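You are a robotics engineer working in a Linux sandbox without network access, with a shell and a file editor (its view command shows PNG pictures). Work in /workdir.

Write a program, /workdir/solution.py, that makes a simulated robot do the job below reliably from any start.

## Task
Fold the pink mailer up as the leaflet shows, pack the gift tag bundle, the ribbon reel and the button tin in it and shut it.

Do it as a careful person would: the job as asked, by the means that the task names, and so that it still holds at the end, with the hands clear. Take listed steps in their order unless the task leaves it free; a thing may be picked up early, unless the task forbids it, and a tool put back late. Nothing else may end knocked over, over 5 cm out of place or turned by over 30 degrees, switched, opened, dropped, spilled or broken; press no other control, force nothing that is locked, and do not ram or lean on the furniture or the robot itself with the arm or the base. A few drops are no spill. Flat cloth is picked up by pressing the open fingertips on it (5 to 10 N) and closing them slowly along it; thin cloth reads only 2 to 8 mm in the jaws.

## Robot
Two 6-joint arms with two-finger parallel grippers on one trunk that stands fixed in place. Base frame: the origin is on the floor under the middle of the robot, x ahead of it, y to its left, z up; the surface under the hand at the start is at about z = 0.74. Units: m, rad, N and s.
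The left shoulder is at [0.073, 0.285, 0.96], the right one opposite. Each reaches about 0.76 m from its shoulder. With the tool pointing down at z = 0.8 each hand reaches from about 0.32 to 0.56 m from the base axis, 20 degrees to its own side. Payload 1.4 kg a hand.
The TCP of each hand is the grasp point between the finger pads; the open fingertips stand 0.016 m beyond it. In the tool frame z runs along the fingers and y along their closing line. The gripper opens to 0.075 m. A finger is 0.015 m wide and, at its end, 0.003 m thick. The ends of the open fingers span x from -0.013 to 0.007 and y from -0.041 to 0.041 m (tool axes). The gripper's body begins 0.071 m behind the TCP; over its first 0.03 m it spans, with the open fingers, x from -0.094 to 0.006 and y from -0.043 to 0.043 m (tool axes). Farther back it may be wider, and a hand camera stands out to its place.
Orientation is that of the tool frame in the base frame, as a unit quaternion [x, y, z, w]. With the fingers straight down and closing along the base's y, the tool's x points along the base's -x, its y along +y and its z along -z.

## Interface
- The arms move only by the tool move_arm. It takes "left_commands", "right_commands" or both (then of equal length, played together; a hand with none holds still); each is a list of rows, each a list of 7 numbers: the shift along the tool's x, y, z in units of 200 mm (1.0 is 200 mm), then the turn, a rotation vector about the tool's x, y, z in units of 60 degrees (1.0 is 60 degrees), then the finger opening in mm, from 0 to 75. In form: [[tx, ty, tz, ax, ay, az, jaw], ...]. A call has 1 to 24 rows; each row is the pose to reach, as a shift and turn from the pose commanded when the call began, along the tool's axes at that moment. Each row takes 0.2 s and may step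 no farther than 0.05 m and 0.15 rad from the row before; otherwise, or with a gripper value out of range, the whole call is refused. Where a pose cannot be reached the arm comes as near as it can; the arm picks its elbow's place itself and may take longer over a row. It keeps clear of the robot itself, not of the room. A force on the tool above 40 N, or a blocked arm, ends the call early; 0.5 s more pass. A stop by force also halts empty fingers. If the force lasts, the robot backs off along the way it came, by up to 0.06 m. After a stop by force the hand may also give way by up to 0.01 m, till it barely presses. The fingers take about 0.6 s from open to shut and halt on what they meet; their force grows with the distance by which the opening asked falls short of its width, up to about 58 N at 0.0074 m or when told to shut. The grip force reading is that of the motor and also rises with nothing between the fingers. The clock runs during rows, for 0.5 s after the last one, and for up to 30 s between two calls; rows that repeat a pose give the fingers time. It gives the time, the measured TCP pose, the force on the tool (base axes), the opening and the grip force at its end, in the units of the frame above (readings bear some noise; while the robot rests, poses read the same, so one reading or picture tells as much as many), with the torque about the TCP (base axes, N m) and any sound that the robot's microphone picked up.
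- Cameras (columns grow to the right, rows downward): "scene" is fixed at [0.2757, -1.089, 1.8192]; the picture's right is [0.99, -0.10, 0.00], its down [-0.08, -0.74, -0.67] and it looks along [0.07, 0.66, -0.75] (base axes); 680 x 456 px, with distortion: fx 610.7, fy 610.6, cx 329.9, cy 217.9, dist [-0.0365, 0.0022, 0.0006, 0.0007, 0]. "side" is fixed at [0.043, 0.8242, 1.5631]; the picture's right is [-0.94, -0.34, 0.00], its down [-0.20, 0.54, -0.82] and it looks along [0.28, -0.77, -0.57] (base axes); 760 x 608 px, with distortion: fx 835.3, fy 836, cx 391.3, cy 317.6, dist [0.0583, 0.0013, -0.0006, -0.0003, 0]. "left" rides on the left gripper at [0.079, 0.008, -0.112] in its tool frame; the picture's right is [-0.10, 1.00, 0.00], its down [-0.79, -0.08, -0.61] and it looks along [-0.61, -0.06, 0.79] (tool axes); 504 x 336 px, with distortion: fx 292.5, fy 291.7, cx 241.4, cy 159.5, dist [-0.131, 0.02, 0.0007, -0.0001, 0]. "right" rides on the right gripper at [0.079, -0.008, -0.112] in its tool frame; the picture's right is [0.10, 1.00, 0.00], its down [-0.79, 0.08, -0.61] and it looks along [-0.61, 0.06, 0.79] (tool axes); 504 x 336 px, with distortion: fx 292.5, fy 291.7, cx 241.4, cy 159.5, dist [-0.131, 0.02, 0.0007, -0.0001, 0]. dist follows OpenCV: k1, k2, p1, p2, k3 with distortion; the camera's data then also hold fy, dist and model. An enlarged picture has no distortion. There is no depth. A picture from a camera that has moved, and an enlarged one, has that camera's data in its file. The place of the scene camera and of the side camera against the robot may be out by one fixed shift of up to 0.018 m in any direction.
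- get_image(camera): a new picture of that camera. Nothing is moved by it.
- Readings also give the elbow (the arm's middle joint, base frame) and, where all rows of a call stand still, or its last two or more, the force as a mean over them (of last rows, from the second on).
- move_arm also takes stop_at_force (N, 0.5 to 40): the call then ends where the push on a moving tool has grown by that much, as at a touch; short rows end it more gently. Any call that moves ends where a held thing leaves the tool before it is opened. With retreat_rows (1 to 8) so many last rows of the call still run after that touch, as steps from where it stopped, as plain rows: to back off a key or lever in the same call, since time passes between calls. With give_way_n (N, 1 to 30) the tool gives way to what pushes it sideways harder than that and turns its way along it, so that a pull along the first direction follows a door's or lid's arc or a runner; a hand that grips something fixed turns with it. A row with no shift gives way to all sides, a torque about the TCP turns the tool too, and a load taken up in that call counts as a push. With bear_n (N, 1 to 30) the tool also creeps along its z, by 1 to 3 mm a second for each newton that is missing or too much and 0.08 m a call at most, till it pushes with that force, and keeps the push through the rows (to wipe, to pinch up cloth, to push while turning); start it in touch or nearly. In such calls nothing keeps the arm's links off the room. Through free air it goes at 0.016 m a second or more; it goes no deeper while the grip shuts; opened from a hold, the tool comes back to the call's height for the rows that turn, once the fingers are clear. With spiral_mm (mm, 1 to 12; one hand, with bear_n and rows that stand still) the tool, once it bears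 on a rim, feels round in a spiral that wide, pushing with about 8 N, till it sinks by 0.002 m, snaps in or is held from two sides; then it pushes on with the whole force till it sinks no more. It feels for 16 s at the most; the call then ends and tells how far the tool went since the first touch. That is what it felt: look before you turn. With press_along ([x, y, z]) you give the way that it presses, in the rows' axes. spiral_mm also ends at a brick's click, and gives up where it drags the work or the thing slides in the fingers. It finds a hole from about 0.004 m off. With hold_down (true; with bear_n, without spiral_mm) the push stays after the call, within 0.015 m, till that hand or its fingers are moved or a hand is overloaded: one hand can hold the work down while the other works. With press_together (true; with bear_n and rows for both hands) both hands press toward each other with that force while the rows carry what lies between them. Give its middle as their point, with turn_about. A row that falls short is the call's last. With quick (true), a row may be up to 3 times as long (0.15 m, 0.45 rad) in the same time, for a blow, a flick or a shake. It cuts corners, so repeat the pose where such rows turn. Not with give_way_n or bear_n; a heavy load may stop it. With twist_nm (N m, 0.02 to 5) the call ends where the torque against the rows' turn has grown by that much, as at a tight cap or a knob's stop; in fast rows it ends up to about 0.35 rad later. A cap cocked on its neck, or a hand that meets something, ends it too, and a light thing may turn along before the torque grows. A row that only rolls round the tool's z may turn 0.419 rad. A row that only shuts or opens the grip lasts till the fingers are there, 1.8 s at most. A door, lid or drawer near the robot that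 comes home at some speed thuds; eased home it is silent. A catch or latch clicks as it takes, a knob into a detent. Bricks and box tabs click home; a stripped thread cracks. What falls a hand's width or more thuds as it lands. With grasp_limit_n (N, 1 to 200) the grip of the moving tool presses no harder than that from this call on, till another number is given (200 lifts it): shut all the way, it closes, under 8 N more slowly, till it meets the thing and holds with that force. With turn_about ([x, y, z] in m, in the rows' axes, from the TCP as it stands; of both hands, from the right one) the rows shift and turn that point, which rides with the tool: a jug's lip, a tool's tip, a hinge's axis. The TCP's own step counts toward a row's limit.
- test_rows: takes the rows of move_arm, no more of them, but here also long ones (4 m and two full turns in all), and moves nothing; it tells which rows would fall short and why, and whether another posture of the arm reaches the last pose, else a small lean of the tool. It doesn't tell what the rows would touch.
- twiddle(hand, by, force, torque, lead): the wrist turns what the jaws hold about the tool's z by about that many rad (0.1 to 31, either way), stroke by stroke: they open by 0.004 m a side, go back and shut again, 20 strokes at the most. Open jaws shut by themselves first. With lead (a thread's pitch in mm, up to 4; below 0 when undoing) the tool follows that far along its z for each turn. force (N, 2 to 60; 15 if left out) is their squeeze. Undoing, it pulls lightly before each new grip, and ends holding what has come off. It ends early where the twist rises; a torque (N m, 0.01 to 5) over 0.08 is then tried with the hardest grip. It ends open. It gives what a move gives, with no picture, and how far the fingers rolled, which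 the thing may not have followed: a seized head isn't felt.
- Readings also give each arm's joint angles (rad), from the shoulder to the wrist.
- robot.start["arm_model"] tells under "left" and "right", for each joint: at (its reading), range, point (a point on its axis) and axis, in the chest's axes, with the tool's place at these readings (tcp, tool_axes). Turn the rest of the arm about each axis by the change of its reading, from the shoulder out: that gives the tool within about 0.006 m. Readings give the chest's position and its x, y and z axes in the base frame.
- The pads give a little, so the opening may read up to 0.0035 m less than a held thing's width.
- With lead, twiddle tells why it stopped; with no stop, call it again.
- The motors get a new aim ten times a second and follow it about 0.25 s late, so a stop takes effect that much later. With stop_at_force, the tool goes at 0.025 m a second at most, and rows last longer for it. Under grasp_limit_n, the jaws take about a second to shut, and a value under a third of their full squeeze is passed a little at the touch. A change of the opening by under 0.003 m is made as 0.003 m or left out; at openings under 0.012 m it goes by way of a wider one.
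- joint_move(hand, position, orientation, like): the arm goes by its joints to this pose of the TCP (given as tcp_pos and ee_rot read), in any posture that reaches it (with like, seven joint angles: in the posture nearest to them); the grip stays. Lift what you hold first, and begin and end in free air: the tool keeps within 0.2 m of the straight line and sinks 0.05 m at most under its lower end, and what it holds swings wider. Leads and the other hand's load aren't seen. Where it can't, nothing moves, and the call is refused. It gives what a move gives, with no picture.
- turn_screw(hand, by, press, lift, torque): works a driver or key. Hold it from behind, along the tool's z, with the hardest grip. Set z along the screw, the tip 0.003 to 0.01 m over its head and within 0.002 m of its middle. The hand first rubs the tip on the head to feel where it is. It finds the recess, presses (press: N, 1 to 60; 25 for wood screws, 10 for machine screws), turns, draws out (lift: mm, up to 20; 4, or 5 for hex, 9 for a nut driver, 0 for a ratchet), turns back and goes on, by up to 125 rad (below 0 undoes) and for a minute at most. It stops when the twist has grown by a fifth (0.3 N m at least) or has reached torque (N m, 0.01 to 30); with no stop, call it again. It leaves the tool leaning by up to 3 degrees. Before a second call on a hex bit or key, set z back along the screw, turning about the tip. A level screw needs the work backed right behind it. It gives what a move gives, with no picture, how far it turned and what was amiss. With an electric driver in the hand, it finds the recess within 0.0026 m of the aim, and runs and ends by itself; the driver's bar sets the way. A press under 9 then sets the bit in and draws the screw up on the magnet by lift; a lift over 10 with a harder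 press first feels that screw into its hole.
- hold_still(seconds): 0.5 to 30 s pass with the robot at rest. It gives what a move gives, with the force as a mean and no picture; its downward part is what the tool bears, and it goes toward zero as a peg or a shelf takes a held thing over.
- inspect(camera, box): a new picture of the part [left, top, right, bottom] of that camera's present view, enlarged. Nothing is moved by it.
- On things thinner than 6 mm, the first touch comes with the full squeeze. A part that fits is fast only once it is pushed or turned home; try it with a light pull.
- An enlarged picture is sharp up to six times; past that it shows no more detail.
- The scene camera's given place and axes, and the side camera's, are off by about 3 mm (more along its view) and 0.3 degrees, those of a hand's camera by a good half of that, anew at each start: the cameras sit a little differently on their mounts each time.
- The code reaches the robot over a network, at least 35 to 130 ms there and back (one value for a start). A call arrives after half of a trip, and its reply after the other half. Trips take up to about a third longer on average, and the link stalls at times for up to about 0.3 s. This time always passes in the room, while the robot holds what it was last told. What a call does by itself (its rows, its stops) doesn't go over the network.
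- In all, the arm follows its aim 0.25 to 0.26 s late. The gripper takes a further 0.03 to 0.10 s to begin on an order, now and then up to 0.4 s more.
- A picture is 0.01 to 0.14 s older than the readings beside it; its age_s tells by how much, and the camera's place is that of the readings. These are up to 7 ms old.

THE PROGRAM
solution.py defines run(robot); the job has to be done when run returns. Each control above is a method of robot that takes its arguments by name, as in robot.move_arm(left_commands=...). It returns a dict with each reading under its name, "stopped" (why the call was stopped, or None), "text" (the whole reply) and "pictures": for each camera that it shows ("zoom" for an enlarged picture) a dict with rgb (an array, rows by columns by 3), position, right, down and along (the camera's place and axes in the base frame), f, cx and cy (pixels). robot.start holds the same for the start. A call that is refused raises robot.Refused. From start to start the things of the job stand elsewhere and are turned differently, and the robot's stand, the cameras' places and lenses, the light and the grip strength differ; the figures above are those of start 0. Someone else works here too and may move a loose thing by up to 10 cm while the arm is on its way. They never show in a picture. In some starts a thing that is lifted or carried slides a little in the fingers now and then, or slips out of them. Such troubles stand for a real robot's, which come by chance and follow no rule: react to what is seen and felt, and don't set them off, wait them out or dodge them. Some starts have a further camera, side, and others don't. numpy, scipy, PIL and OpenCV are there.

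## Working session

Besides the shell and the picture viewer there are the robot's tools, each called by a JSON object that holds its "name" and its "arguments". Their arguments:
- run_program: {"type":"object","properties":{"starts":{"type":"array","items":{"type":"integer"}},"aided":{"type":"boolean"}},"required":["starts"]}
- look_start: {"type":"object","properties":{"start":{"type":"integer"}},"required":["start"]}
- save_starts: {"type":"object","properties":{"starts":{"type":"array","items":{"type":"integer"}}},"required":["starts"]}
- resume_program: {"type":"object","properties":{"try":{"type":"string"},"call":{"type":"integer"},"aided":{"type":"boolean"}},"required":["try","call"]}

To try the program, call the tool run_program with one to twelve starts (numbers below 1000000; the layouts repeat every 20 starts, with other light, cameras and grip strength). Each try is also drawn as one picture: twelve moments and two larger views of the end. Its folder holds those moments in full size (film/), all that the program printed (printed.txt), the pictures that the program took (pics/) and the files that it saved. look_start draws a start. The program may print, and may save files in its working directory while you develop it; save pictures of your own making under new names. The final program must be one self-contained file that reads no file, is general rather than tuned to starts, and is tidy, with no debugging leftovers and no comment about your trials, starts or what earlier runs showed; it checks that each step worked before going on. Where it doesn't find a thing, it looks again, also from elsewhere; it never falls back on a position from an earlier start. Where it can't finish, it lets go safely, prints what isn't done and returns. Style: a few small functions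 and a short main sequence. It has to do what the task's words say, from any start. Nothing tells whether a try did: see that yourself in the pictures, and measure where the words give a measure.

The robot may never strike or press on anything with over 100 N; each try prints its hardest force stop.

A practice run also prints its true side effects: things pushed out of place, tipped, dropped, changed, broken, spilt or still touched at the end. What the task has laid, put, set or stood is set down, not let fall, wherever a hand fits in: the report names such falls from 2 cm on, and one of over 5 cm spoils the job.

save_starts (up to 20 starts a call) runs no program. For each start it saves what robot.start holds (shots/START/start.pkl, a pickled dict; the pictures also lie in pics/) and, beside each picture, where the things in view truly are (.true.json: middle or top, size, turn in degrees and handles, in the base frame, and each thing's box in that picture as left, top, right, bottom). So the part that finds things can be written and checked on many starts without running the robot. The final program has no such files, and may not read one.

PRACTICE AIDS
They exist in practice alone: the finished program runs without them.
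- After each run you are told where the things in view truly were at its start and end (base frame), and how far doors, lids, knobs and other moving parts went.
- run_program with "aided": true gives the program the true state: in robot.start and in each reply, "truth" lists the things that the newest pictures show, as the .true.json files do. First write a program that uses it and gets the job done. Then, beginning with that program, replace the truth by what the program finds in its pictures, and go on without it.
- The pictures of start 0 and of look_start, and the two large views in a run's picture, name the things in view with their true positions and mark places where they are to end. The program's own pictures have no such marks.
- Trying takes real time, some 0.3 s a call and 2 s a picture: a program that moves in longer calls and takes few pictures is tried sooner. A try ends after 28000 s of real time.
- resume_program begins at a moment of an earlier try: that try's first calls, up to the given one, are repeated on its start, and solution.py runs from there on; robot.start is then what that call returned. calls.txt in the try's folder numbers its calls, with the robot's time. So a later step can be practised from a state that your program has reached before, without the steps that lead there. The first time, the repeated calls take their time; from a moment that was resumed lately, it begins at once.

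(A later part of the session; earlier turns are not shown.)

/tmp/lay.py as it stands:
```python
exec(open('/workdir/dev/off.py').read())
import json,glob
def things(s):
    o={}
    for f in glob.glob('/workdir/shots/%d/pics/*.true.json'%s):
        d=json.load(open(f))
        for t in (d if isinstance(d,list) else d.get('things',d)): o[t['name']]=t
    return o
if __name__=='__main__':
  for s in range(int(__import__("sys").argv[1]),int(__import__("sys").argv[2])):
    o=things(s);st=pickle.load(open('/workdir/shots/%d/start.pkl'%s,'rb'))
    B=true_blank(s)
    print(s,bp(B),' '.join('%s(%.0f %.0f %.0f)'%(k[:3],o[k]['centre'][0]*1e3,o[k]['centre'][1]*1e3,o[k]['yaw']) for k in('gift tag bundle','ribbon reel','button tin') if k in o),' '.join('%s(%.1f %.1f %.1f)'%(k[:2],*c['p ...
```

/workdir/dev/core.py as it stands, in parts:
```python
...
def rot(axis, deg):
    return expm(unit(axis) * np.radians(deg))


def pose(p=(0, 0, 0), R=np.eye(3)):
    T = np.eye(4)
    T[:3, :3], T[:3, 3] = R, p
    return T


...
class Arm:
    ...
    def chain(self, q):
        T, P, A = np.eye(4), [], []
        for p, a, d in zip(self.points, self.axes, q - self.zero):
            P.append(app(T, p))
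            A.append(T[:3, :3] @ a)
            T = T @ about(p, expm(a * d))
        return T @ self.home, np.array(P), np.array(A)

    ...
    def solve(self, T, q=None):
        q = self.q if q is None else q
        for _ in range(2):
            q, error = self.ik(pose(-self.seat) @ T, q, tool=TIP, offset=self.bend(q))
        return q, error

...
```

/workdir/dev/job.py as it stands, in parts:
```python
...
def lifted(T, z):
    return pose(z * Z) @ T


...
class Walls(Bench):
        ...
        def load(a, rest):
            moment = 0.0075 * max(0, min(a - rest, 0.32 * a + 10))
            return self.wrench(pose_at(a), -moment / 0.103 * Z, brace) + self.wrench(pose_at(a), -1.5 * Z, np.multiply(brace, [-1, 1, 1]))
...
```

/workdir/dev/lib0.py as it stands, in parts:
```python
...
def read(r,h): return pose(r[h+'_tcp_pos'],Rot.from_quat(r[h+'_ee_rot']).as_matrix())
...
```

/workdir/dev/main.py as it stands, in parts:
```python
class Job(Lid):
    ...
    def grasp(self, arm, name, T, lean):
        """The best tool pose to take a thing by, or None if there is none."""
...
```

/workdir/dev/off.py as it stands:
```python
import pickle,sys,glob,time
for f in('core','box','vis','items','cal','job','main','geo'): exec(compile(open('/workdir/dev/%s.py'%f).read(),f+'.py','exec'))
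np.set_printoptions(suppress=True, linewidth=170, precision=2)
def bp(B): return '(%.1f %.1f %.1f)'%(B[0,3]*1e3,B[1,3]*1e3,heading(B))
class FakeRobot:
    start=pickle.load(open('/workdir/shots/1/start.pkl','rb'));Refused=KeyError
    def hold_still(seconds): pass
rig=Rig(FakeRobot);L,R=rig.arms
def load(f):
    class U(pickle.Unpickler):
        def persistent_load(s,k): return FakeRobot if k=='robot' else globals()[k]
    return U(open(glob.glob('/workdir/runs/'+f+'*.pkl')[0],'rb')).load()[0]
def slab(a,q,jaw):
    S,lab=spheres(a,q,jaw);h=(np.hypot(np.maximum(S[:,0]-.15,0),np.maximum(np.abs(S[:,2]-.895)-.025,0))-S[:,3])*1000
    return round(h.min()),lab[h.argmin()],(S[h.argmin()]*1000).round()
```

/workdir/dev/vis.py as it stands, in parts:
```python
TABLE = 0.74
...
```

```bash
cd /workdir; cat > /tmp/a.py <<'E'
import pickle,glob
import numpy as np
for d in sorted(glob.glob('runs/073_*')+glob.glob('runs/069_*')):
    s=d[5:]
    for f in sorted(glob.glob(d+'/look*.pkl')):
        p=pickle.load(open(f,'rb'))
        if p['who'].startswith('flip') and any(v>5 for k,v in p['prior'][3].items()):
            h=[k for k,v in p['prior'][3].items() if v>5][0]
            if h.startswith('inner'):
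                t=h[-1];s+=' | %s o%.0f t%.0f i%.0f'%(t,*[p['at'].get(k+t,np.nan) for k in('outer','top','inner')])
    print(s)
E
python3 /tmp/a.py; grep -E "~flip" runs/073_start20/log.txt | head -24 | cut -c1-100
```

```text
069_start0 | L o-0 t1 i-1 | L o-0 t1 i13 | R o-0 t1 i5 | R o-0 t1 i17
069_start1 | L o0 t-0 i14 | R o-0 t1 i14
069_start13 | L o-0 t1 i13 | R o-0 t1 i8 | R o0 t-0 i21
069_start15 | L o-0 t1 i14 | R o-0 t1 i14
069_start18
069_start6 | L o-0 t1 i14 | R o0 t-0 i15
069_start7
069_start9
073_start20 | L o-0 t1 i12 | R o-0 t1 i14
073_start21 | L o-0 t1 i8 | R o-0 t1 i3 | R o-0 t1 i17
073_start22
073_start24 | L o-0 t1 i6 | L o-0 t1 i18 | R o-0 t1 i13
073_start26 | L o-0 t1 i14 | R o-0 t1 i15
073_start27
073_start29 | L o-0 t1 i14 | R o0 t-1 i13
073_start33 | L o-0 t1 i7 | L o0 t-0 i20 | R o0 t-0 i15
073_start35 | L o0 t-1 i13 | R o0 t-0 i13
073_start38
  75 ~flip:957 L (-18 175 26) e(-3 -1 -2) F(1 1 2) w71.0
  80 ~flip:959 L (-13 174 14) e(2 -2 0) F(1 1 2) w71.0
  81 ~flip:960 L (-19 177 13) e(-4 1 -1) F(-0 1 3) w71.0
  82 ~flip:960 L (-12 175 14) e(3 -0 0) F(-6 2 1) w71.0
  83 ~flip:960 L (-15 176 14) e(0 0 1) F(-3 2 2) w71.0
  84 ~flip:961 L (-13 175 0) e(2 -1 1) F(0 1 6) w70.9
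  85 ~flip:962 L (-13 178 -3) e(2 2 -2) F(-3 -2 19) w70.6
  86 ~flip:963 L (-13 180 -3) e(2 4 -3) F(-3 0 19) w64.3
  87 ~flip:965 L (-13 168 16) e(2 4 -4) F(-4 6 18) w54.6
  88 ~flip:966 L (-13 170 18) e(2 6 -2) F(-3 5 18) w61.6
  89 ~flip:967 L (-12 170 90) e(3 -1 -0) F(8 -4 -0) w62.6
  95 ~flip:957 R (-20 -177 25) e(-5 -2 -2) F(1 0 2) w71.0
 100 ~flip:959 R (-15 -174 13) e(0 1 -1) F(2 -0 2) w71.0
 101 ~flip:960 R (-17 -177 12) e(-2 -1 -2) F(-5 -1 1) w71.0
 102 ~flip:960 R (-18 -175 13) e(-3 0 -0) F(-5 -1 -0) w71.0
 103 ~flip:960 R (-12 -175 15) e(3 0 1) F(-5 -1 1) w71.0
 104 ~flip:961 R (-13 -175 2) e(2 0 3) F(1 -0 7) w71.0
 105 ~flip:962 R (-14 -178 -0) e(1 -3 0) F(-4 3 23) w70.6
 106 ~flip:963 R (-14 -180 -0) e(1 -5 0) F(-2 2 23) w63.8
 107 ~flip:965 R (-14 -169 18) e(1 -5 -2) F(-2 -4 20) w54.6
 108 ~flip:966 R (-14 -172 20) e(1 -7 0) F(-2 -4 20) w61.4
 109 ~flip:967 R (-12 -173 91) e(3 -2 1) F(6 4 -0) w62.6
 115 ~flip:957 R (-79 -45 25) e(-4 0 -2) F(-2 2 3) w71.5
 120 ~flip:959 R (-75 -42 11) e(0 3 -2) F(0 1 2) w71.5
```

```bash
cd /workdir/runs; for s in 27 22 38; do echo == $s; grep -v "stops so far" 073_start$s/log.txt | cut -c1-190 | head -34; done; grep -c "heard click" 073_start2[019]/log.txt 069_start{0,1,15}/log.txt; grep -E "click|seat_tab/look" 073_start2[019]/log.txt 069_start{0,1,15}/log.txt | cut -c1-170
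```

```text
== 27
  14 survey 1 [1.1 0.6 0.6 0.5 0.9 0.6] [([-0.3, -0.0, 0.2, -4.0, -0.3, 0.8], [-11.0, -1.0, 3.0]), ([-0.6, -0.5, 0.1, 1.3, -2.2, -0.3], [11.0, 1.0, 0.0])]
  17 align (441.8 -227.6 -8.9) true (439.0 -230.0 -9.0) {'scene': [6.0, -4.0, -2.0], 'side': [6.0, -2.0, -3.0]}
  26 thing find tag 0.88 (652.0 16.0 -174.0) (649.0 14.0 -175) z8
  26 thing find reel 0.84 (341.0 -421.0 0.0) (337.0 -422.0 146) z8
  26 thing find tin 0.92 (468.0 -517.0 0.0) (465.0 -520.0 70) z8
  27 ~shove:1324 L (121 289 42) e(-6 3 -7) F(1 0 2) w70.0
  28 thing sight tag 0.82 (643.0 14.0 -177.0) (649.0 14.0 -175) z8
  29 ~shove:1327 L (161 272 36) e(-0 2 -0) F(-11 4 3) w0.0
  30 ~shove:1329 L (161 272 16) e(-1 2 0) F(-12 3 4) w0.0
  31 ~shove:1330 L (160 272 15) e(-2 3 -1) F(-11 3 6) w0.0
  32 ~shove:1331 L (-16 564 2) e(-7 1 -14) F(9 2 -3) w0.0
  33 ~shove:1332 L (-2 565 118) e(6 2 2) F(7 2 -0) w0.0
  38 thing find tag 0.87 (652.0 16.0 -174.0) (649.0 14.0 -175) z8
  38 thing find reel 0.84 (341.0 -421.0 0.0) (337.0 -422.0 146) z8
  38 thing find tin 0.92 (468.0 -517.0 0.0) (465.0 -520.0 70) z8
  39 ~shove:1324 L (120 289 38) e(-7 3 -11) F(1 -0 1) w70.6
  40 thing sight tag 0.81 (646.0 14.0 -177.0) (649.0 14.0 -175) z8
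  41 ~shove:1327 L (165 272 37) e(1 2 1) F(-10 3 2) w0.0
  42 ~shove:1329 L (163 273 16) e(-1 2 0) F(-12 3 3) w0.0
  43 ~shove:1330 L (163 273 15) e(-1 3 -1) F(-7 3 6) w0.0
  44 ~shove:1331 L (-15 562 2) e(-6 -0 -14) F(10 1 -3) w0.0
  45 ~shove:1332 L (-6 564 117) e(3 1 1) F(9 1 1) w0.0
  50 thing find tag 0.88 (652.0 17.0 -174.0) (649.0 14.0 -175) z8
  50 thing find reel 0.84 (341.0 -421.0 0.0) (337.0 -422.0 146) z8
  50 thing find tin 0.92 (468.0 -517.0 0.0) (465.0 -520.0 70) z8
  51 ~shove:1324 L (122 292 39) e(-6 5 -10) F(2 0 2) w69.6
  52 thing sight tag 0.81 (641.0 15.0 180.0) (649.0 14.0 -175) z8
  53 ~shove:1327 L (159 271 38) e(-1 1 2) F(-11 4 3) w0.0
  54 ~shove:1329 L (160 270 16) e(1 -0 0) F(-12 5 3) w0.0
  55 ~shove:1330 L (160 273 16) e(0 2 0) F(3 -0 1) w0.0
  56 ~shove:1331 L (-12 561 2) e(-3 -2 -14) F(10 2 -4) w0.0
  57 ~shove:1332 L (-5 562 117) e(3 -1 1) F(9 1 0) w0.0
  62 thing find tag 0.88 (652.0 17.0 -174.0) (649.0 15.0 -175) z8
  62 thing find reel 0.84 (341.0 -421.0 0.0) (337.0 -422.0 146) z8
== 22
  14 survey 1 [0.4 0.7 0.7 0.7 0.8 0.5] [([-0.1, 0.3, 0.2, 1.1, 0.3, 0.7], [-3.0, -2.0, 3.0]), ([-0.2, -0.2, -0.0, 3.6, 1.3, 0.0], [3.0, 2.0, -0.0])]
  17 align (312.3 -75.3 1.9) true (323.0 -71.0 2.0) {'scene': [-17.0, -8.0, -9.0], 'side': [-17.0, -9.0, -4.0]}
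  26 thing find tag 0.85 (264.0 239.0 81.0) (275.0 243.0 82) z8
  26 thing find reel 0.85 (425.0 -264.0 0.0) (437.0 -261.0 76) z8
  26 thing find tin 0.93 (328.0 -346.0 0.0) (340.0 -343.0 172) z8
  27 ~shove:1324 R (85 -193 67) e(-11 -0 -3) F(-0 -1 2) w69.9
  28 thing sight reel 0.71 (427.0 -263.0 0.0) (437.0 -261.0 76) z8
  29 ~shove:1327 R (107 -191 33) e(-1 0 -3) F(-7 -1 2) w0.0
  30 ~shove:1329 R (109 -192 18) e(0 -1 2) F(-1 1 6) w0.0
  31 ~shove:1330 R (108 -192 17) e(-0 -0 1) F(-6 -1 7) w0.0
  32 ~shove:1331 R (115 -249 17) e(-2 10 1) F(-8 2 6) w0.0
  33 ~shove:1332 R (121 -254 117) e(4 5 1) F(-1 0 -3) w0.0
  38 thing find tag 0.85 (264.0 239.0 81.0) (275.0 243.0 82) z8
  38 thing find reel 0.85 (435.0 -315.0 0.0) (445.0 -313.0 77) z8
  38 thing find tin 0.93 (328.0 -346.0 0.0) (340.0 -343.0 172) z8
  39 ~shove:1324 L (-57 324 70) e(-10 5 0) F(1 -0 2) w69.9
  40 thing sight tag 0.86 (265.0 241.0 84.0) (275.0 243.0 82) z8
  41 ~shove:1327 L (-36 317 36) e(1 -0 -0) F(1 -0 2) w0.0
  42 HEARD put_aside/shove left hand out of reach, approached as far as the arm can row 3 (row 3: the arm would meet the robot's body; short by 0.004 m and 0.0 rad)
  44 FAILED a move was cut short @ lay_out/make_room/put_aside/shove/move/play t=38 real=71 iL=-0 tL=-0 oL=-0 feL=-0 iR=0 beL=0 tR=-0 oR=-0 feR=-0 beR=0 wL=0 base=0
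== 38
  14 survey 1 [0.4 0.5 1.2 0.6 1.1 0.8] [([-0.4, -0.0, 0.0, -1.6, 0.3, -1.4], [-0.0, 1.0, 4.0]), ([-0.4, -0.3, 0.2, -2.9, -1.9, -2.4], [-0.0, -0.0, 4.0])]
  17 align (281.9 34.2 17.0) true (274.0 33.0 16.0) {'scene': [1.0, -6.0, -4.0], 'side': [-1.0, -13.0, -4.0]}
  26 thing find tag 0.90 (357.0 302.0 141.0) (354.0 294.0 140) z8
  26 thing find reel 0.85 (251.0 -234.0 0.0) (241.0 -234.0 152) z8
  26 thing find tin 0.88 (270.0 -354.0 0.0) (258.0 -353.0 28) z8
  27 ~shove:1324 R (-128 -247 68) e(-11 1 -2) F(-1 -0 3) w70.0
  28 thing sight reel 0.44 False (241.0 -234.0 152) z8
  33 thing find tag 0.90 (358.0 301.0 141.0) (354.0 294.0 140) z8
  33 thing find reel 0.85 (252.0 -234.0 0.0) (241.0 -234.0 152) z8
  33 thing find tin 0.88 (270.0 -354.0 0.0) (258.0 -353.0 28) z8
  34 ~shove:1324 R (-126 -249 68) e(-10 -1 -2) F(-0 -1 3) w70.0
  35 thing sight reel 0.52 False (241.0 -234.0 152) z8
  40 thing find tag 0.90 (357.0 300.0 141.0) (354.0 294.0 140) z8
  40 thing find reel 0.85 (252.0 -234.0 0.0) (241.0 -234.0 152) z8
  40 thing find tin 0.89 (270.0 -354.0 0.0) (258.0 -353.0 28) z8
  41 ~shove:1324 R (-122 -247 68) e(-5 1 -2) F(0 -2 2) w70.0
  42 thing sight reel 0.52 False (241.0 -234.0 152) z8
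  47 thing find tag 0.90 (358.0 300.0 141.0) (354.0 294.0 140) z8
  47 thing find reel 0.85 (252.0 -234.0 0.0) (241.0 -234.0 152) z8
  47 thing find tin 0.88 (270.0 -354.0 0.0) (258.0 -353.0 28) z8
  48 ~shove:1324 R (-125 -249 69) e(-8 -1 -1) F(-0 -0 2) w70.0
  49 thing sight reel 0.55 False (241.0 -234.0 152) z8
  54 thing find tag 0.90 (358.0 300.0 141.0) (354.0 294.0 140) z8
  54 thing find reel 0.85 (251.0 -234.0 0.0) (241.0 -234.0 152) z8
  54 thing find tin 0.89 (270.0 -354.0 0.0) (258.0 -353.0 28) z8
  55 ~shove:1324 R (-126 -247 70) e(-9 1 -0) F(-1 -2 2) w70.0
  56 thing sight reel 0.50 False (241.0 -234.0 152) z8
  61 thing find tag 0.90 (357.0 300.0 138.0) (354.0 294.0 140) z8
  61 thing find reel 0.85 (252.0 -234.0 0.0) (241.0 -234.0 152) z8
  61 thing find tin 0.88 (270.0 -354.0 0.0) (258.0 -353.0 28) z8
  62 ~shove:1324 R (-124 -249 71) e(-8 -1 0) F(-1 -1 3) w70.0
  63 thing sight reel 0.55 False (241.0 -234.0 152) z8
  68 thing find tag 0.90 (358.0 300.0 141.0) (354.0 294.0 140) z8
  68 thing find reel 0.85 (252.0 -234.0 0.0) (241.0 -234.0 152) z8
073_start20/log.txt:2
073_start21/log.txt:1
073_start29/log.txt:2
069_start0/log.txt:2
069_start1/log.txt:2
069_start15/log.txt:2
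073_start20/log.txt: 325 HEARD fold_side/lock_tab heard click
073_start20/log.txt: 348 look seat_tab/look (422.7 0.0 0.0) err(0.3 0.8 0.4) back=88/88 oR=89/? tR=67/? iR=71/98
073_start20/log.txt: 381 HEARD fold_side/lock_tab heard click
073_start20/log.txt: 404 look seat_tab/look (423.2 0.2 0.3) err(0.8 2.0 0.6) back=89/89 oL=89/90 tL=66/90 iL=67/90 tR=90/82 iR=90/98
073_start21/log.txt: 303 HEARD fold_side/lock_tab heard click
073_start21/log.txt: 326 look seat_tab/look (421.6 1.8 -0.2) err(-0.0 0.1 -0.1) back=89/89 oR=89/? tR=89/93 iR=90/86
073_start21/log.txt: 498 look seat_tab/look (437.3 0.5 -0.7) err(-0.4 0.8 0.5) back=89/90 oL=44/? tL=42/13 iL=52/79
073_start29/log.txt: 336 HEARD fold_side/lock_tab heard click
073_start29/log.txt: 359 look seat_tab/look (433.8 2.8 0.4) err(0.5 -0.8 0.6) back=88/89 feL=101/94 oR=88/? tR=90/? iR=90/84
073_start29/log.txt: 392 HEARD fold_side/lock_tab heard click
073_start29/log.txt: 415 look seat_tab/look (437.1 -1.5 -0.1) err(0.8 0.9 0.1) back=89/89 oL=89/? tL=87/94 iL=88/85
069_start0/log.txt: 320 HEARD fold_side/lock_tab heard click
069_start0/log.txt: 334 look seat_tab/look (425.0 2.1 0.7) err(0.2 -0.3 -0.1) back=90/90 feL=101/93 oR=88/? tR=88/? iR=89/?
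069_start0/log.txt: 361 HEARD fold_side/lock_tab heard click
069_start0/log.txt: 384 look seat_tab/look (418.1 0.9 0.5) err(0.2 -0.5 0.8) back=90/90 oL=89/? tL=66/94 iL=66/85
069_start1/log.txt: 270 HEARD fold_side/lock_tab heard click
069_start1/log.txt: 293 look seat_tab/look (421.9 3.2 0.4) err(-0.7 -0.3 0.6) back=89/89 oR=89/? tR=68/95 iR=76/84
069_start1/log.txt: 321 HEARD fold_side/lock_tab heard click
069_start1/log.txt: 335 look seat_tab/look (421.5 0.5 -0.3) err(-0.1 -0.0 -0.2) back=89/89 oL=89/? tL=87/81 iL=89/98
069_start15/log.txt: 344 HEARD fold_side/lock_tab heard click
069_start15/log.txt: 367 look seat_tab/look (421.5 2.0 0.8) err(-0.5 0.1 -0.3) back=88/89 oR=85/? tR=87/? iR=89/95
069_start15/log.txt: 395 HEARD fold_side/lock_tab heard click
069_start15/log.txt: 410 look seat_tab/look (423.0 0.0 -0.3) err(0.0 0.1 -0.4) back=89/89 oL=88/? tL=87/? iL=89/94 tR=90/84
```

```bash
cd /workdir; cat dev/lay.py; python3 dev/lay.py
```

```text
import json,glob,sys
for s in range(int(sys.argv[1]),int(sys.argv[2])):
    D={};cams=[]
    for f in sorted(glob.glob('/workdir/shots/%d/pics/*.true.json'%s)):
        d=json.load(open(f));cams.append(f.split('_')[-1][:-10])
        for t in (d if isinstance(d,list) else d.get('things',d)): D[t['name']]=t
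    g=lambda n:'(%3.0f %4.0f %4.0f)'%(D[n]['centre'][0]*1e3,D[n]['centre'][1]*1e3,(D[n].get('yaw',0)+(90 if 'mailer' in n else 0)+180)%360-180) if n in D else '-'
    print('%2d'%s,'side' if 'side' in cams else '    ','box',g('pink mailer'),'tag',g('gift tag bundle'),'reel',g('ribbon reel'),'tin',g('button tin'),[g(n) for n in D if 'leaf' in n])Traceback (most recent call last):
  File "/workdir/dev/lay.py", line 2, in <module>
    for s in range(int(sys.argv[1]),int(sys.argv[2])):
                       ~~~~~~~~^^^
IndexError: list index out of range
```

```bash
cd /workdir; python3 dev/lay.py 0 20; python3 - <<'E'
import json,glob
for s in range(0,40):
    print(s,'side' if glob.glob('/workdir/shots/%d/pics/*side.png'%s) else 'NOSIDE',end='; ')
E
cat > /tmp/a.py <<'E'
exec(open('/workdir/dev/off.py').read())
ims=[]
for f in ['073_start38/thing0028','073_start38/thing0035','073_start27/thing0028','073_start29/thing0429']:
    p=pickle.load(open('/workdir/runs/'+f+'.pkl','rb'));ims.append(cv2.imdecode(p['cams'][0]['jpg'],1)[...,::-1])
cv2.imwrite('/tmp/m.png',np.vstack([np.hstack(ims[:2]),np.hstack(ims[2:])]))
E
python3 /tmp/a.py
```

```text
 0 side box (334 -105   -4) tag (321  162  -96) reel (456 -371  135) tin (429 -527  -59) []
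 1 side box (405  -36  -13) tag (417  226 -166) reel (456 -340 -132) tin (591 -317  127) []
 2 side box (323  -71    2) tag (275  243   82) reel (437 -261   76) tin (340 -343  172) []
 3 side box (390  101    1) tag (385  432  170) reel (351 -343  -16) tin (357 -256   14) []
 4 side box (348 -109   -4) tag (567  125  178) reel (420 -372 -167) tin (452 -490  101) []
 5 side box (342 -164   33) tag (496  128 -170) reel (336 -568  -93) tin (550 -472  -31) []
 6 side box (325 -115   13) tag (388   77  170) reel (343 -409   61) tin (423 -360   21) []
 7 side box (439 -230   -9) tag (649   13 -175) reel (337 -422  146) tin (465 -520   70) []
 8 side box (397  -25   10) tag (633  280   -7) reel (592 -249  -82) tin (410 -328  -14) []
 9 side box (492   74  -44) tag (577  423  -75) reel (420 -248  -19) tin (509 -257 -154) []
10 side box (298  -41   -8) tag (481  214 -106) reel (518 -230   39) tin (461 -326   74) []
11 side box (339  -37    8) tag (522  272 -171) reel (521 -421  140) tin (308 -310   10) []
12 side box (432   24   23) tag (373  300  -13) reel (617 -293 -128) tin (396 -285  -16) []
13 side box (382    0  -28) tag (508  306   60) reel (377 -276  -35) tin (462 -257   83) []
14 side box (426 -118   10) tag (508  200  -51) reel (472 -445   38) tin (360 -365  -28) []
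15 side box (335  102   10) tag (433  305   99) reel (457 -144   95) tin (476 -279  139) []
16 side box (388  -94   -1) tag (528  182  -65) reel (420 -431   16) tin (571 -375  -22) []
17 side box (398   20  -16) tag (631  214   74) reel (407 -301  -34) tin (663 -326   83) []
18 side box (274   33   16) tag (354  294  140) reel (241 -234  152) tin (258 -353   28) []
19 side box (366   72    1) tag (468  291  164) reel (290 -251  -34) tin (565 -272 -165) []
0 side; 1 side; 2 side; 3 side; 4 side; 5 side; 6 side; 7 side; 8 side; 9 side; 10 side; 11 side; 12 side; 13 side; 14 side; 15 side; 16 side; 17 side; 18 side; 19 side; 20 side; 21 side; 22 side; 23 side; 24 side; 25 side; 26 side; 27 side; 28 side; 29 side; 30 side; 31 side; 32 side; 33 side; 34 side; 35 side; 36 side; 37 side; 38 side; 39 side; 
```

View /tmp/m.png

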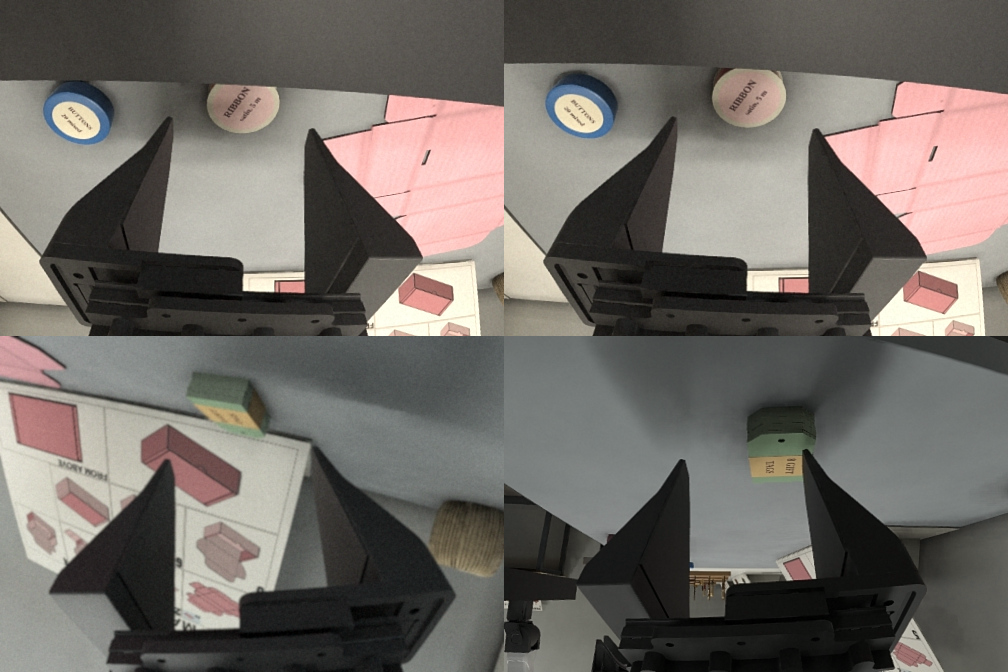

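```bash
cd /workdir; cat > /tmp/a.py <<'E'
exec(open('/workdir/dev/off.py').read())
job=load('073_start29/ck5_415');L,R=job.rig.arms
T=pose([.579,.422,TABLE],rot(Z,-75))
G=job.grasp(L,'gift tag bundle',T,33)
for z in(0,.03,.05):
    q,e=L.solve(lifted(G,z),L.rest);print(np.degrees(q),e)
_,P,A=L.chain(q);J=np.vstack([np.cross(A,G[:3,3]-P).T,A.T*.2]);print(np.linalg.svd(J)[1])
E
python3 /tmp/a.py; grep -v "stops so far" runs/073_start21/log.txt | grep -E "look|CK|STOP|FAIL|snap" | sed -n '/ck4/,$p' | cut -c1-180 | head -60;  grep -v "stops so far" runs/073_start24/log.txt | tail -22 | cut -c1-220
```

```text
[-19.58  84.74  16.17  79.41  57.1  -97.59] (np.float64(2.7530810129376482e-06), np.float64(0.0004222163574927348))
[-19.57  79.06  20.88  79.41  57.12 -97.17] (np.float64(4.359375165788008e-05), np.float64(0.014435184415243942))
[-19.56  75.54  23.45  79.41  57.13 -96.76] (np.float64(8.215243597042427e-05), np.float64(0.02834070231568723))
[0.76 0.62 0.33 0.21 0.13 0.01]
 280 CK ck4_280 fold the side walls t=397
 280 CK ck4_280 fold_side t=397
 288 look right_back/look (423.4 1.4 -0.6) err(2.8 0.6 0.5) back=89/90
 294 snap roll oR=89 tR=98 iR=41 (-2.8 0.4 0.5)
 295 STOP lock_tab/roll stopped in row 6 (right hand): the held thing left the tool;
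 298 snap roll oR=90 tR=71 iR=109 (-1.8 1.4 0.5)
 300 snap roll oR=90 tR=71 iR=109 (-1.8 1.4 0.5)
 326 look seat_tab/look (421.6 1.8 -0.2) err(-0.0 0.1 -0.1) back=89/89 oR=89/? tR=89/93 iR=90/86
 341 look hold/look (421.6 2.0 -0.3) err(-0.0 0.2 -0.2) front=89/? back=89/?
 352 look hold/look (418.0 3.0 0.5) err(0.4 0.2 -0.3) back=89/89
 352 CK ck4_352 fold_side t=466
 358 snap roll oL=67 tL=63 iL=55 (10.5 -15.4 -2.7)
 361 snap roll oL=78 tL=4 iL=111 (14.4 -19.4 -5.7)
 366 snap roll oL=77 tL=57 iL=57 (15.4 -19.4 -6.7)
 374 snap roll oL=90 tL=68 iL=105 (16.4 -18.4 -5.7)
 377 STOP fold_side/lock_tab stopped in row 7 (left hand): the force on the tool passed its limit at 40 N (the readings are from after the stop); the commanded pose is now the meas
 396 look fold_sides/look (427.0 -1.3 -0.2) moved(8.9 -4.4 -0.8) err(0.3 -2.1 -0.1) front=90/? back=89/? lid=1/? flap=-1/0 feL=106/89 beL=90/89 oL=-4/51 tL=0/41 iL=8/61 wL=-7/-8 wR
 408 look hold/look (427.4 -0.9 -0.2) err(0.7 -1.7 -0.1) front=90/? back=89/? feL=106/89 oL=-4/51 tL=0/41 iL=8/61
 426 look pinch/look (428.6 0.8 1.3) moved(1.2 1.8 1.5) err(0.9 -2.0 0.5) front=90/? feL=107/89 oL=-5/51 tL=0/41 iL=7/61
 444 look pinch/look (423.0 1.8 2.9) moved(-5.6 1.1 1.6) err(0.2 -2.0 0.1) front=90/? feL=107/89 oL=-5/50 tL=0/40 iL=7/61
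 463 look hold/look (440.4 -1.6 -0.4) moved(1.4 -11.0 -0.2) err(-1.1 -2.3 -0.2) back=93/90 feL=107/89 tL=0/40 iL=7/61
 463 CK ck4_463 fold_side t=542
 469 snap roll oL=80 tL=14 iL=104 (0.3 -4.7 -3.8)
 472 snap roll oL=88 tL=-20 iL=132 (4.3 -10.7 -4.8)
 477 snap roll oL=91 tL=-23 iL=137 (5.3 -10.7 -4.8)
 482 snap roll oL=91 tL=37 iL=130 (5.3 -9.7 -4.8)
 498 look seat_tab/look (437.3 0.5 -0.7) err(-0.4 0.8 0.5) back=89/90 oL=44/? tL=42/13 iL=52/79
 498 CK ck4_498 fold_side t=586
 503 snap roll oL=79 tL=-0 iL=117 (1.4 -6.8 -2.5)
 506 snap roll oL=85 tL=-16 iL=129 (5.5 -11.7 -3.5)
 511 snap roll oL=86 tL=-18 iL=131 (6.5 -12.7 -3.5)
 516 snap roll oL=86 tL=-20 iL=134 (6.5 -11.7 -3.5)
 520 STOP fold_side/seat_tab stopped in row 7 (left hand): the held thing left the tool; 
 523 STOP seat_tab/settle stopped in row 2 (left hand): the arm was blocked; the comma
 542 look fold_sides/look (425.9 9.9 -32.9) moved(-11.8 -2.5 -32.4) err(0.2 0.2 0.2) front=91/? back=90/? lid=0/-0 flap=-0/-0 feL=90/90 beL=81/? oL=90/51 tL=90/8 iL=90/87 wL=-8/-8 
 542 CK ck5_542 pack the things t=627
 546 look pack/look (425.9 9.9 -33.0) err(0.1 0.3 0.2) oL=90/51 tL=90/8
 580 look stow/look (424.7 11.2 -35.5) moved(-1.6 0.4 -2.5) err(-0.2 0.4 0.6) oL=90/51 tL=90/8
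 599 STOP pack/back_off stopped in row 1 (right hand): the force on the tool passed its limit at 40 N (the readings are from after the stop); the commanded pose is now the measured
 601 FAILED a move was cut short @ pack/back_off/move/play t=697 real=1289 lid=1 wR=1 flap=1 back=91 tR=91 iR=89 oR=90 wL=-8 beL=90 front=90 iL=87 base=0
 139 ~flip:960 R (-79 -51 9) e(-4 -6 -4) F(3 5 -5) w72.3
 140 ~flip:960 R (-75 -45 13) e(-0 0 -1) F(-0 -0 -4) w72.3
 141 ~flip:961 R (-74 -41 4) e(0 4 4) F(2 3 8) w72.3
 142 ~flip:962 R (-78 -43 0) e(-4 2 1) F(5 2 26) w72.0
 143 ~flip:963 R (-81 -43 -0) e(-6 2 0) F(3 2 26) w60.6
 144 ~flip:965 R (-66 -41 11) e(-1 4 -7) F(-5 -3 19) w35.7
 145 ~flip:966 R (-69 -41 13) e(-3 4 -5) F(-2 -0 19) w43.2
 146 ~flip:967 R (-70 -42 87) e(1 3 -2) F(6 5 0) w43.8
 151 look flip/look (382.7 -11.7 -2.4) err(0.8 0.5 -0.3) front=12/?
 151 CK ck2_151 fold the front and back walls t=181
 165 look raise_base/look (383.8 -13.2 -1.7) err(0.8 0.9 -0.6) base=38/38 front=15/15 back=37/?
 168 pinched fold_walls/fold_front R (-30 -35 97) e(5 7 8) F(-7 -3 2) w2.7
 179 look fold_front/look (407.8 -18.1 17.6) err(1.2 0.7 -0.4) front=89/90 back=25/26 feL=-27/-28 feR=-29/-28
 179 CK ck2_179 fold_back t=242
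 182 pinched fold_walls/fold_back L (77 111 18) e(3 0 -3) F(10 1 -5) w1.8
 188 STOP fold_back/bend stopped in row 1 (left hand): the arm was blocked; the comma
 207 look fold_walls/look (378.1 -36.7 17.3) moved(-31.4 -8.9 -0.3) err(0.7 1.3 -0.6) front=93/? back=26/? lid=0/? flap=-2/? feL=-23/? beL=1/-14 oL=-0/0 iL=19/18 wL=0/-2 feR=-29/-22 beR=3/-8 oR=-0/0 iR=13/12 wR=1/0
 207 CK ck2_207 fold_back t=272
 225 look pinch/look (378.3 -37.0 17.4) err(0.9 1.0 -0.6) back=29/? beL=1/-13 beR=3/-8
 243 look pinch/look (378.0 -37.3 17.6) err(0.4 0.8 -0.3) back=28/? beL=0/-13 beR=3/-8
 261 look pinch/look (377.4 -37.2 18.0) err(0.8 0.8 0.0) back=29/? beL=1/-12 beR=4/-8
 263 FAILED the fingers do not get hold of the card @ fold_walls/fold_back/pinch t=310 real=489 wL=-2 feR=-22 iR=12 iL=18 wR=0 tR=-0 beL=-12 oR=0 tL=1 beR=-8 oL=0 base=0
```

```bash
cd /workdir; sed -n '180,195p' runs/073_start24/calls.txt; grep -h "STOP" runs/0[67]*/log.txt | cut -c6-110 | sed 's/row [0-9]*//' | sort | uniq -c | sort -rn; cat runs/073_start24/printed.txt | head; grep -h "pinched" runs/073_*/log.txt | awk '{print $3,$4,$NF}' | sort | uniq -c | head -50
```

```text
180 245.4 s move_arm
181 246.8 s move_arm
182 248.5 s move_arm
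183 249.5 s move_arm
184 250.9 s move_arm
185 252.8 s move_arm
186 258.2 s move_arm
187 261.0 s move_arm
188 262.2 s move_arm
189 263.0 s move_arm
190 264.1 s move_arm
191 265.5 s move_arm
192 266.3 s move_arm
193 267.4 s move_arm
194 268.8 s move_arm
195 271.9 s move_arm
      6 STOP fold_side/roll stopped in  (left hand): the held thing left the tool; the commanded pose is now
      5 STOP lock_tab/roll stopped in  (left hand): the held thing left the tool; the commanded pose is now 
      4 STOP lock_tab/roll stopped in  (right hand): the held thing left the tool; the commanded pose is now
      3 STOP lock_tab/roll stopped in  (right hand): the held thing left the tool;
      3 STOP fold_side/roll stopped in  (right hand): the held thing left the tool;
      2 STOP lock_tab/roll stopped in  (left hand): the held thing left the tool; 
      2 STOP fold_side/roll stopped in  (right hand): the held thing left the tool; the commanded pose is no
      2 STOP fold_side/roll stopped in  (right hand): the held thing left the tool
      1 STOP seat_tab/settle stopped in  (left hand): the arm was blocked; the comma
      1 STOP pack/stow stopped in  (left hand): the force on the tool passed its limit at 40 N (the readings
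      1 STOP pack/back_off stopped in  (right hand): the force on the tool passed its limit at 40 N (the rea
      1 STOP lock_tab/roll stopped in  (right hand): the force on the tool passed its limit at 40 N (the rea
      1 STOP fold_side/seat_tab stopped in  (left hand): the held thing left the tool; 
      1 STOP fold_side/roll stopped in  (right hand): the held thing left the tool; the commanded pose is n
      1 STOP fold_side/lock_tab stopped in  (left hand): the force on the tool passed its limit at 40 N (the
      1 STOP fold_back/bend stopped in  (left hand): the arm was blocked; the comma
      1 STOP fold/fold_side stopped in  (right hand): the held thing left the tool;
      1 STOP flip/jaws stopped in  (right hand): the force on the tool passed its limit at 40 N (the reading
      1 STOP flip/flip stopped in  (right hand): the force on the tool passed its limit at 40 N (the reading
FAILED the fingers do not get hold of the card @ fold_walls/fold_back/pinch
      1 fold/hold L w2.3
      2 fold/hold L w2.4
      1 fold/hold L w2.5
      2 fold/hold L w2.6
      3 fold/hold R w2.2
      1 fold/hold R w2.3
      4 fold/hold R w2.4
      1 fold/hold R w2.5
      1 fold/hold R w2.6
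      1 fold_walls/fold_back L w1.8
      2 fold_walls/fold_back L w1.9
      2 fold_walls/fold_back L w2.1
      2 fold_walls/fold_back L w2.2
      1 fold_walls/fold_front R w2.4
      1 fold_walls/fold_front R w2.5
      4 fold_walls/fold_front R w2.6
      1 fold_walls/fold_front R w2.7
```

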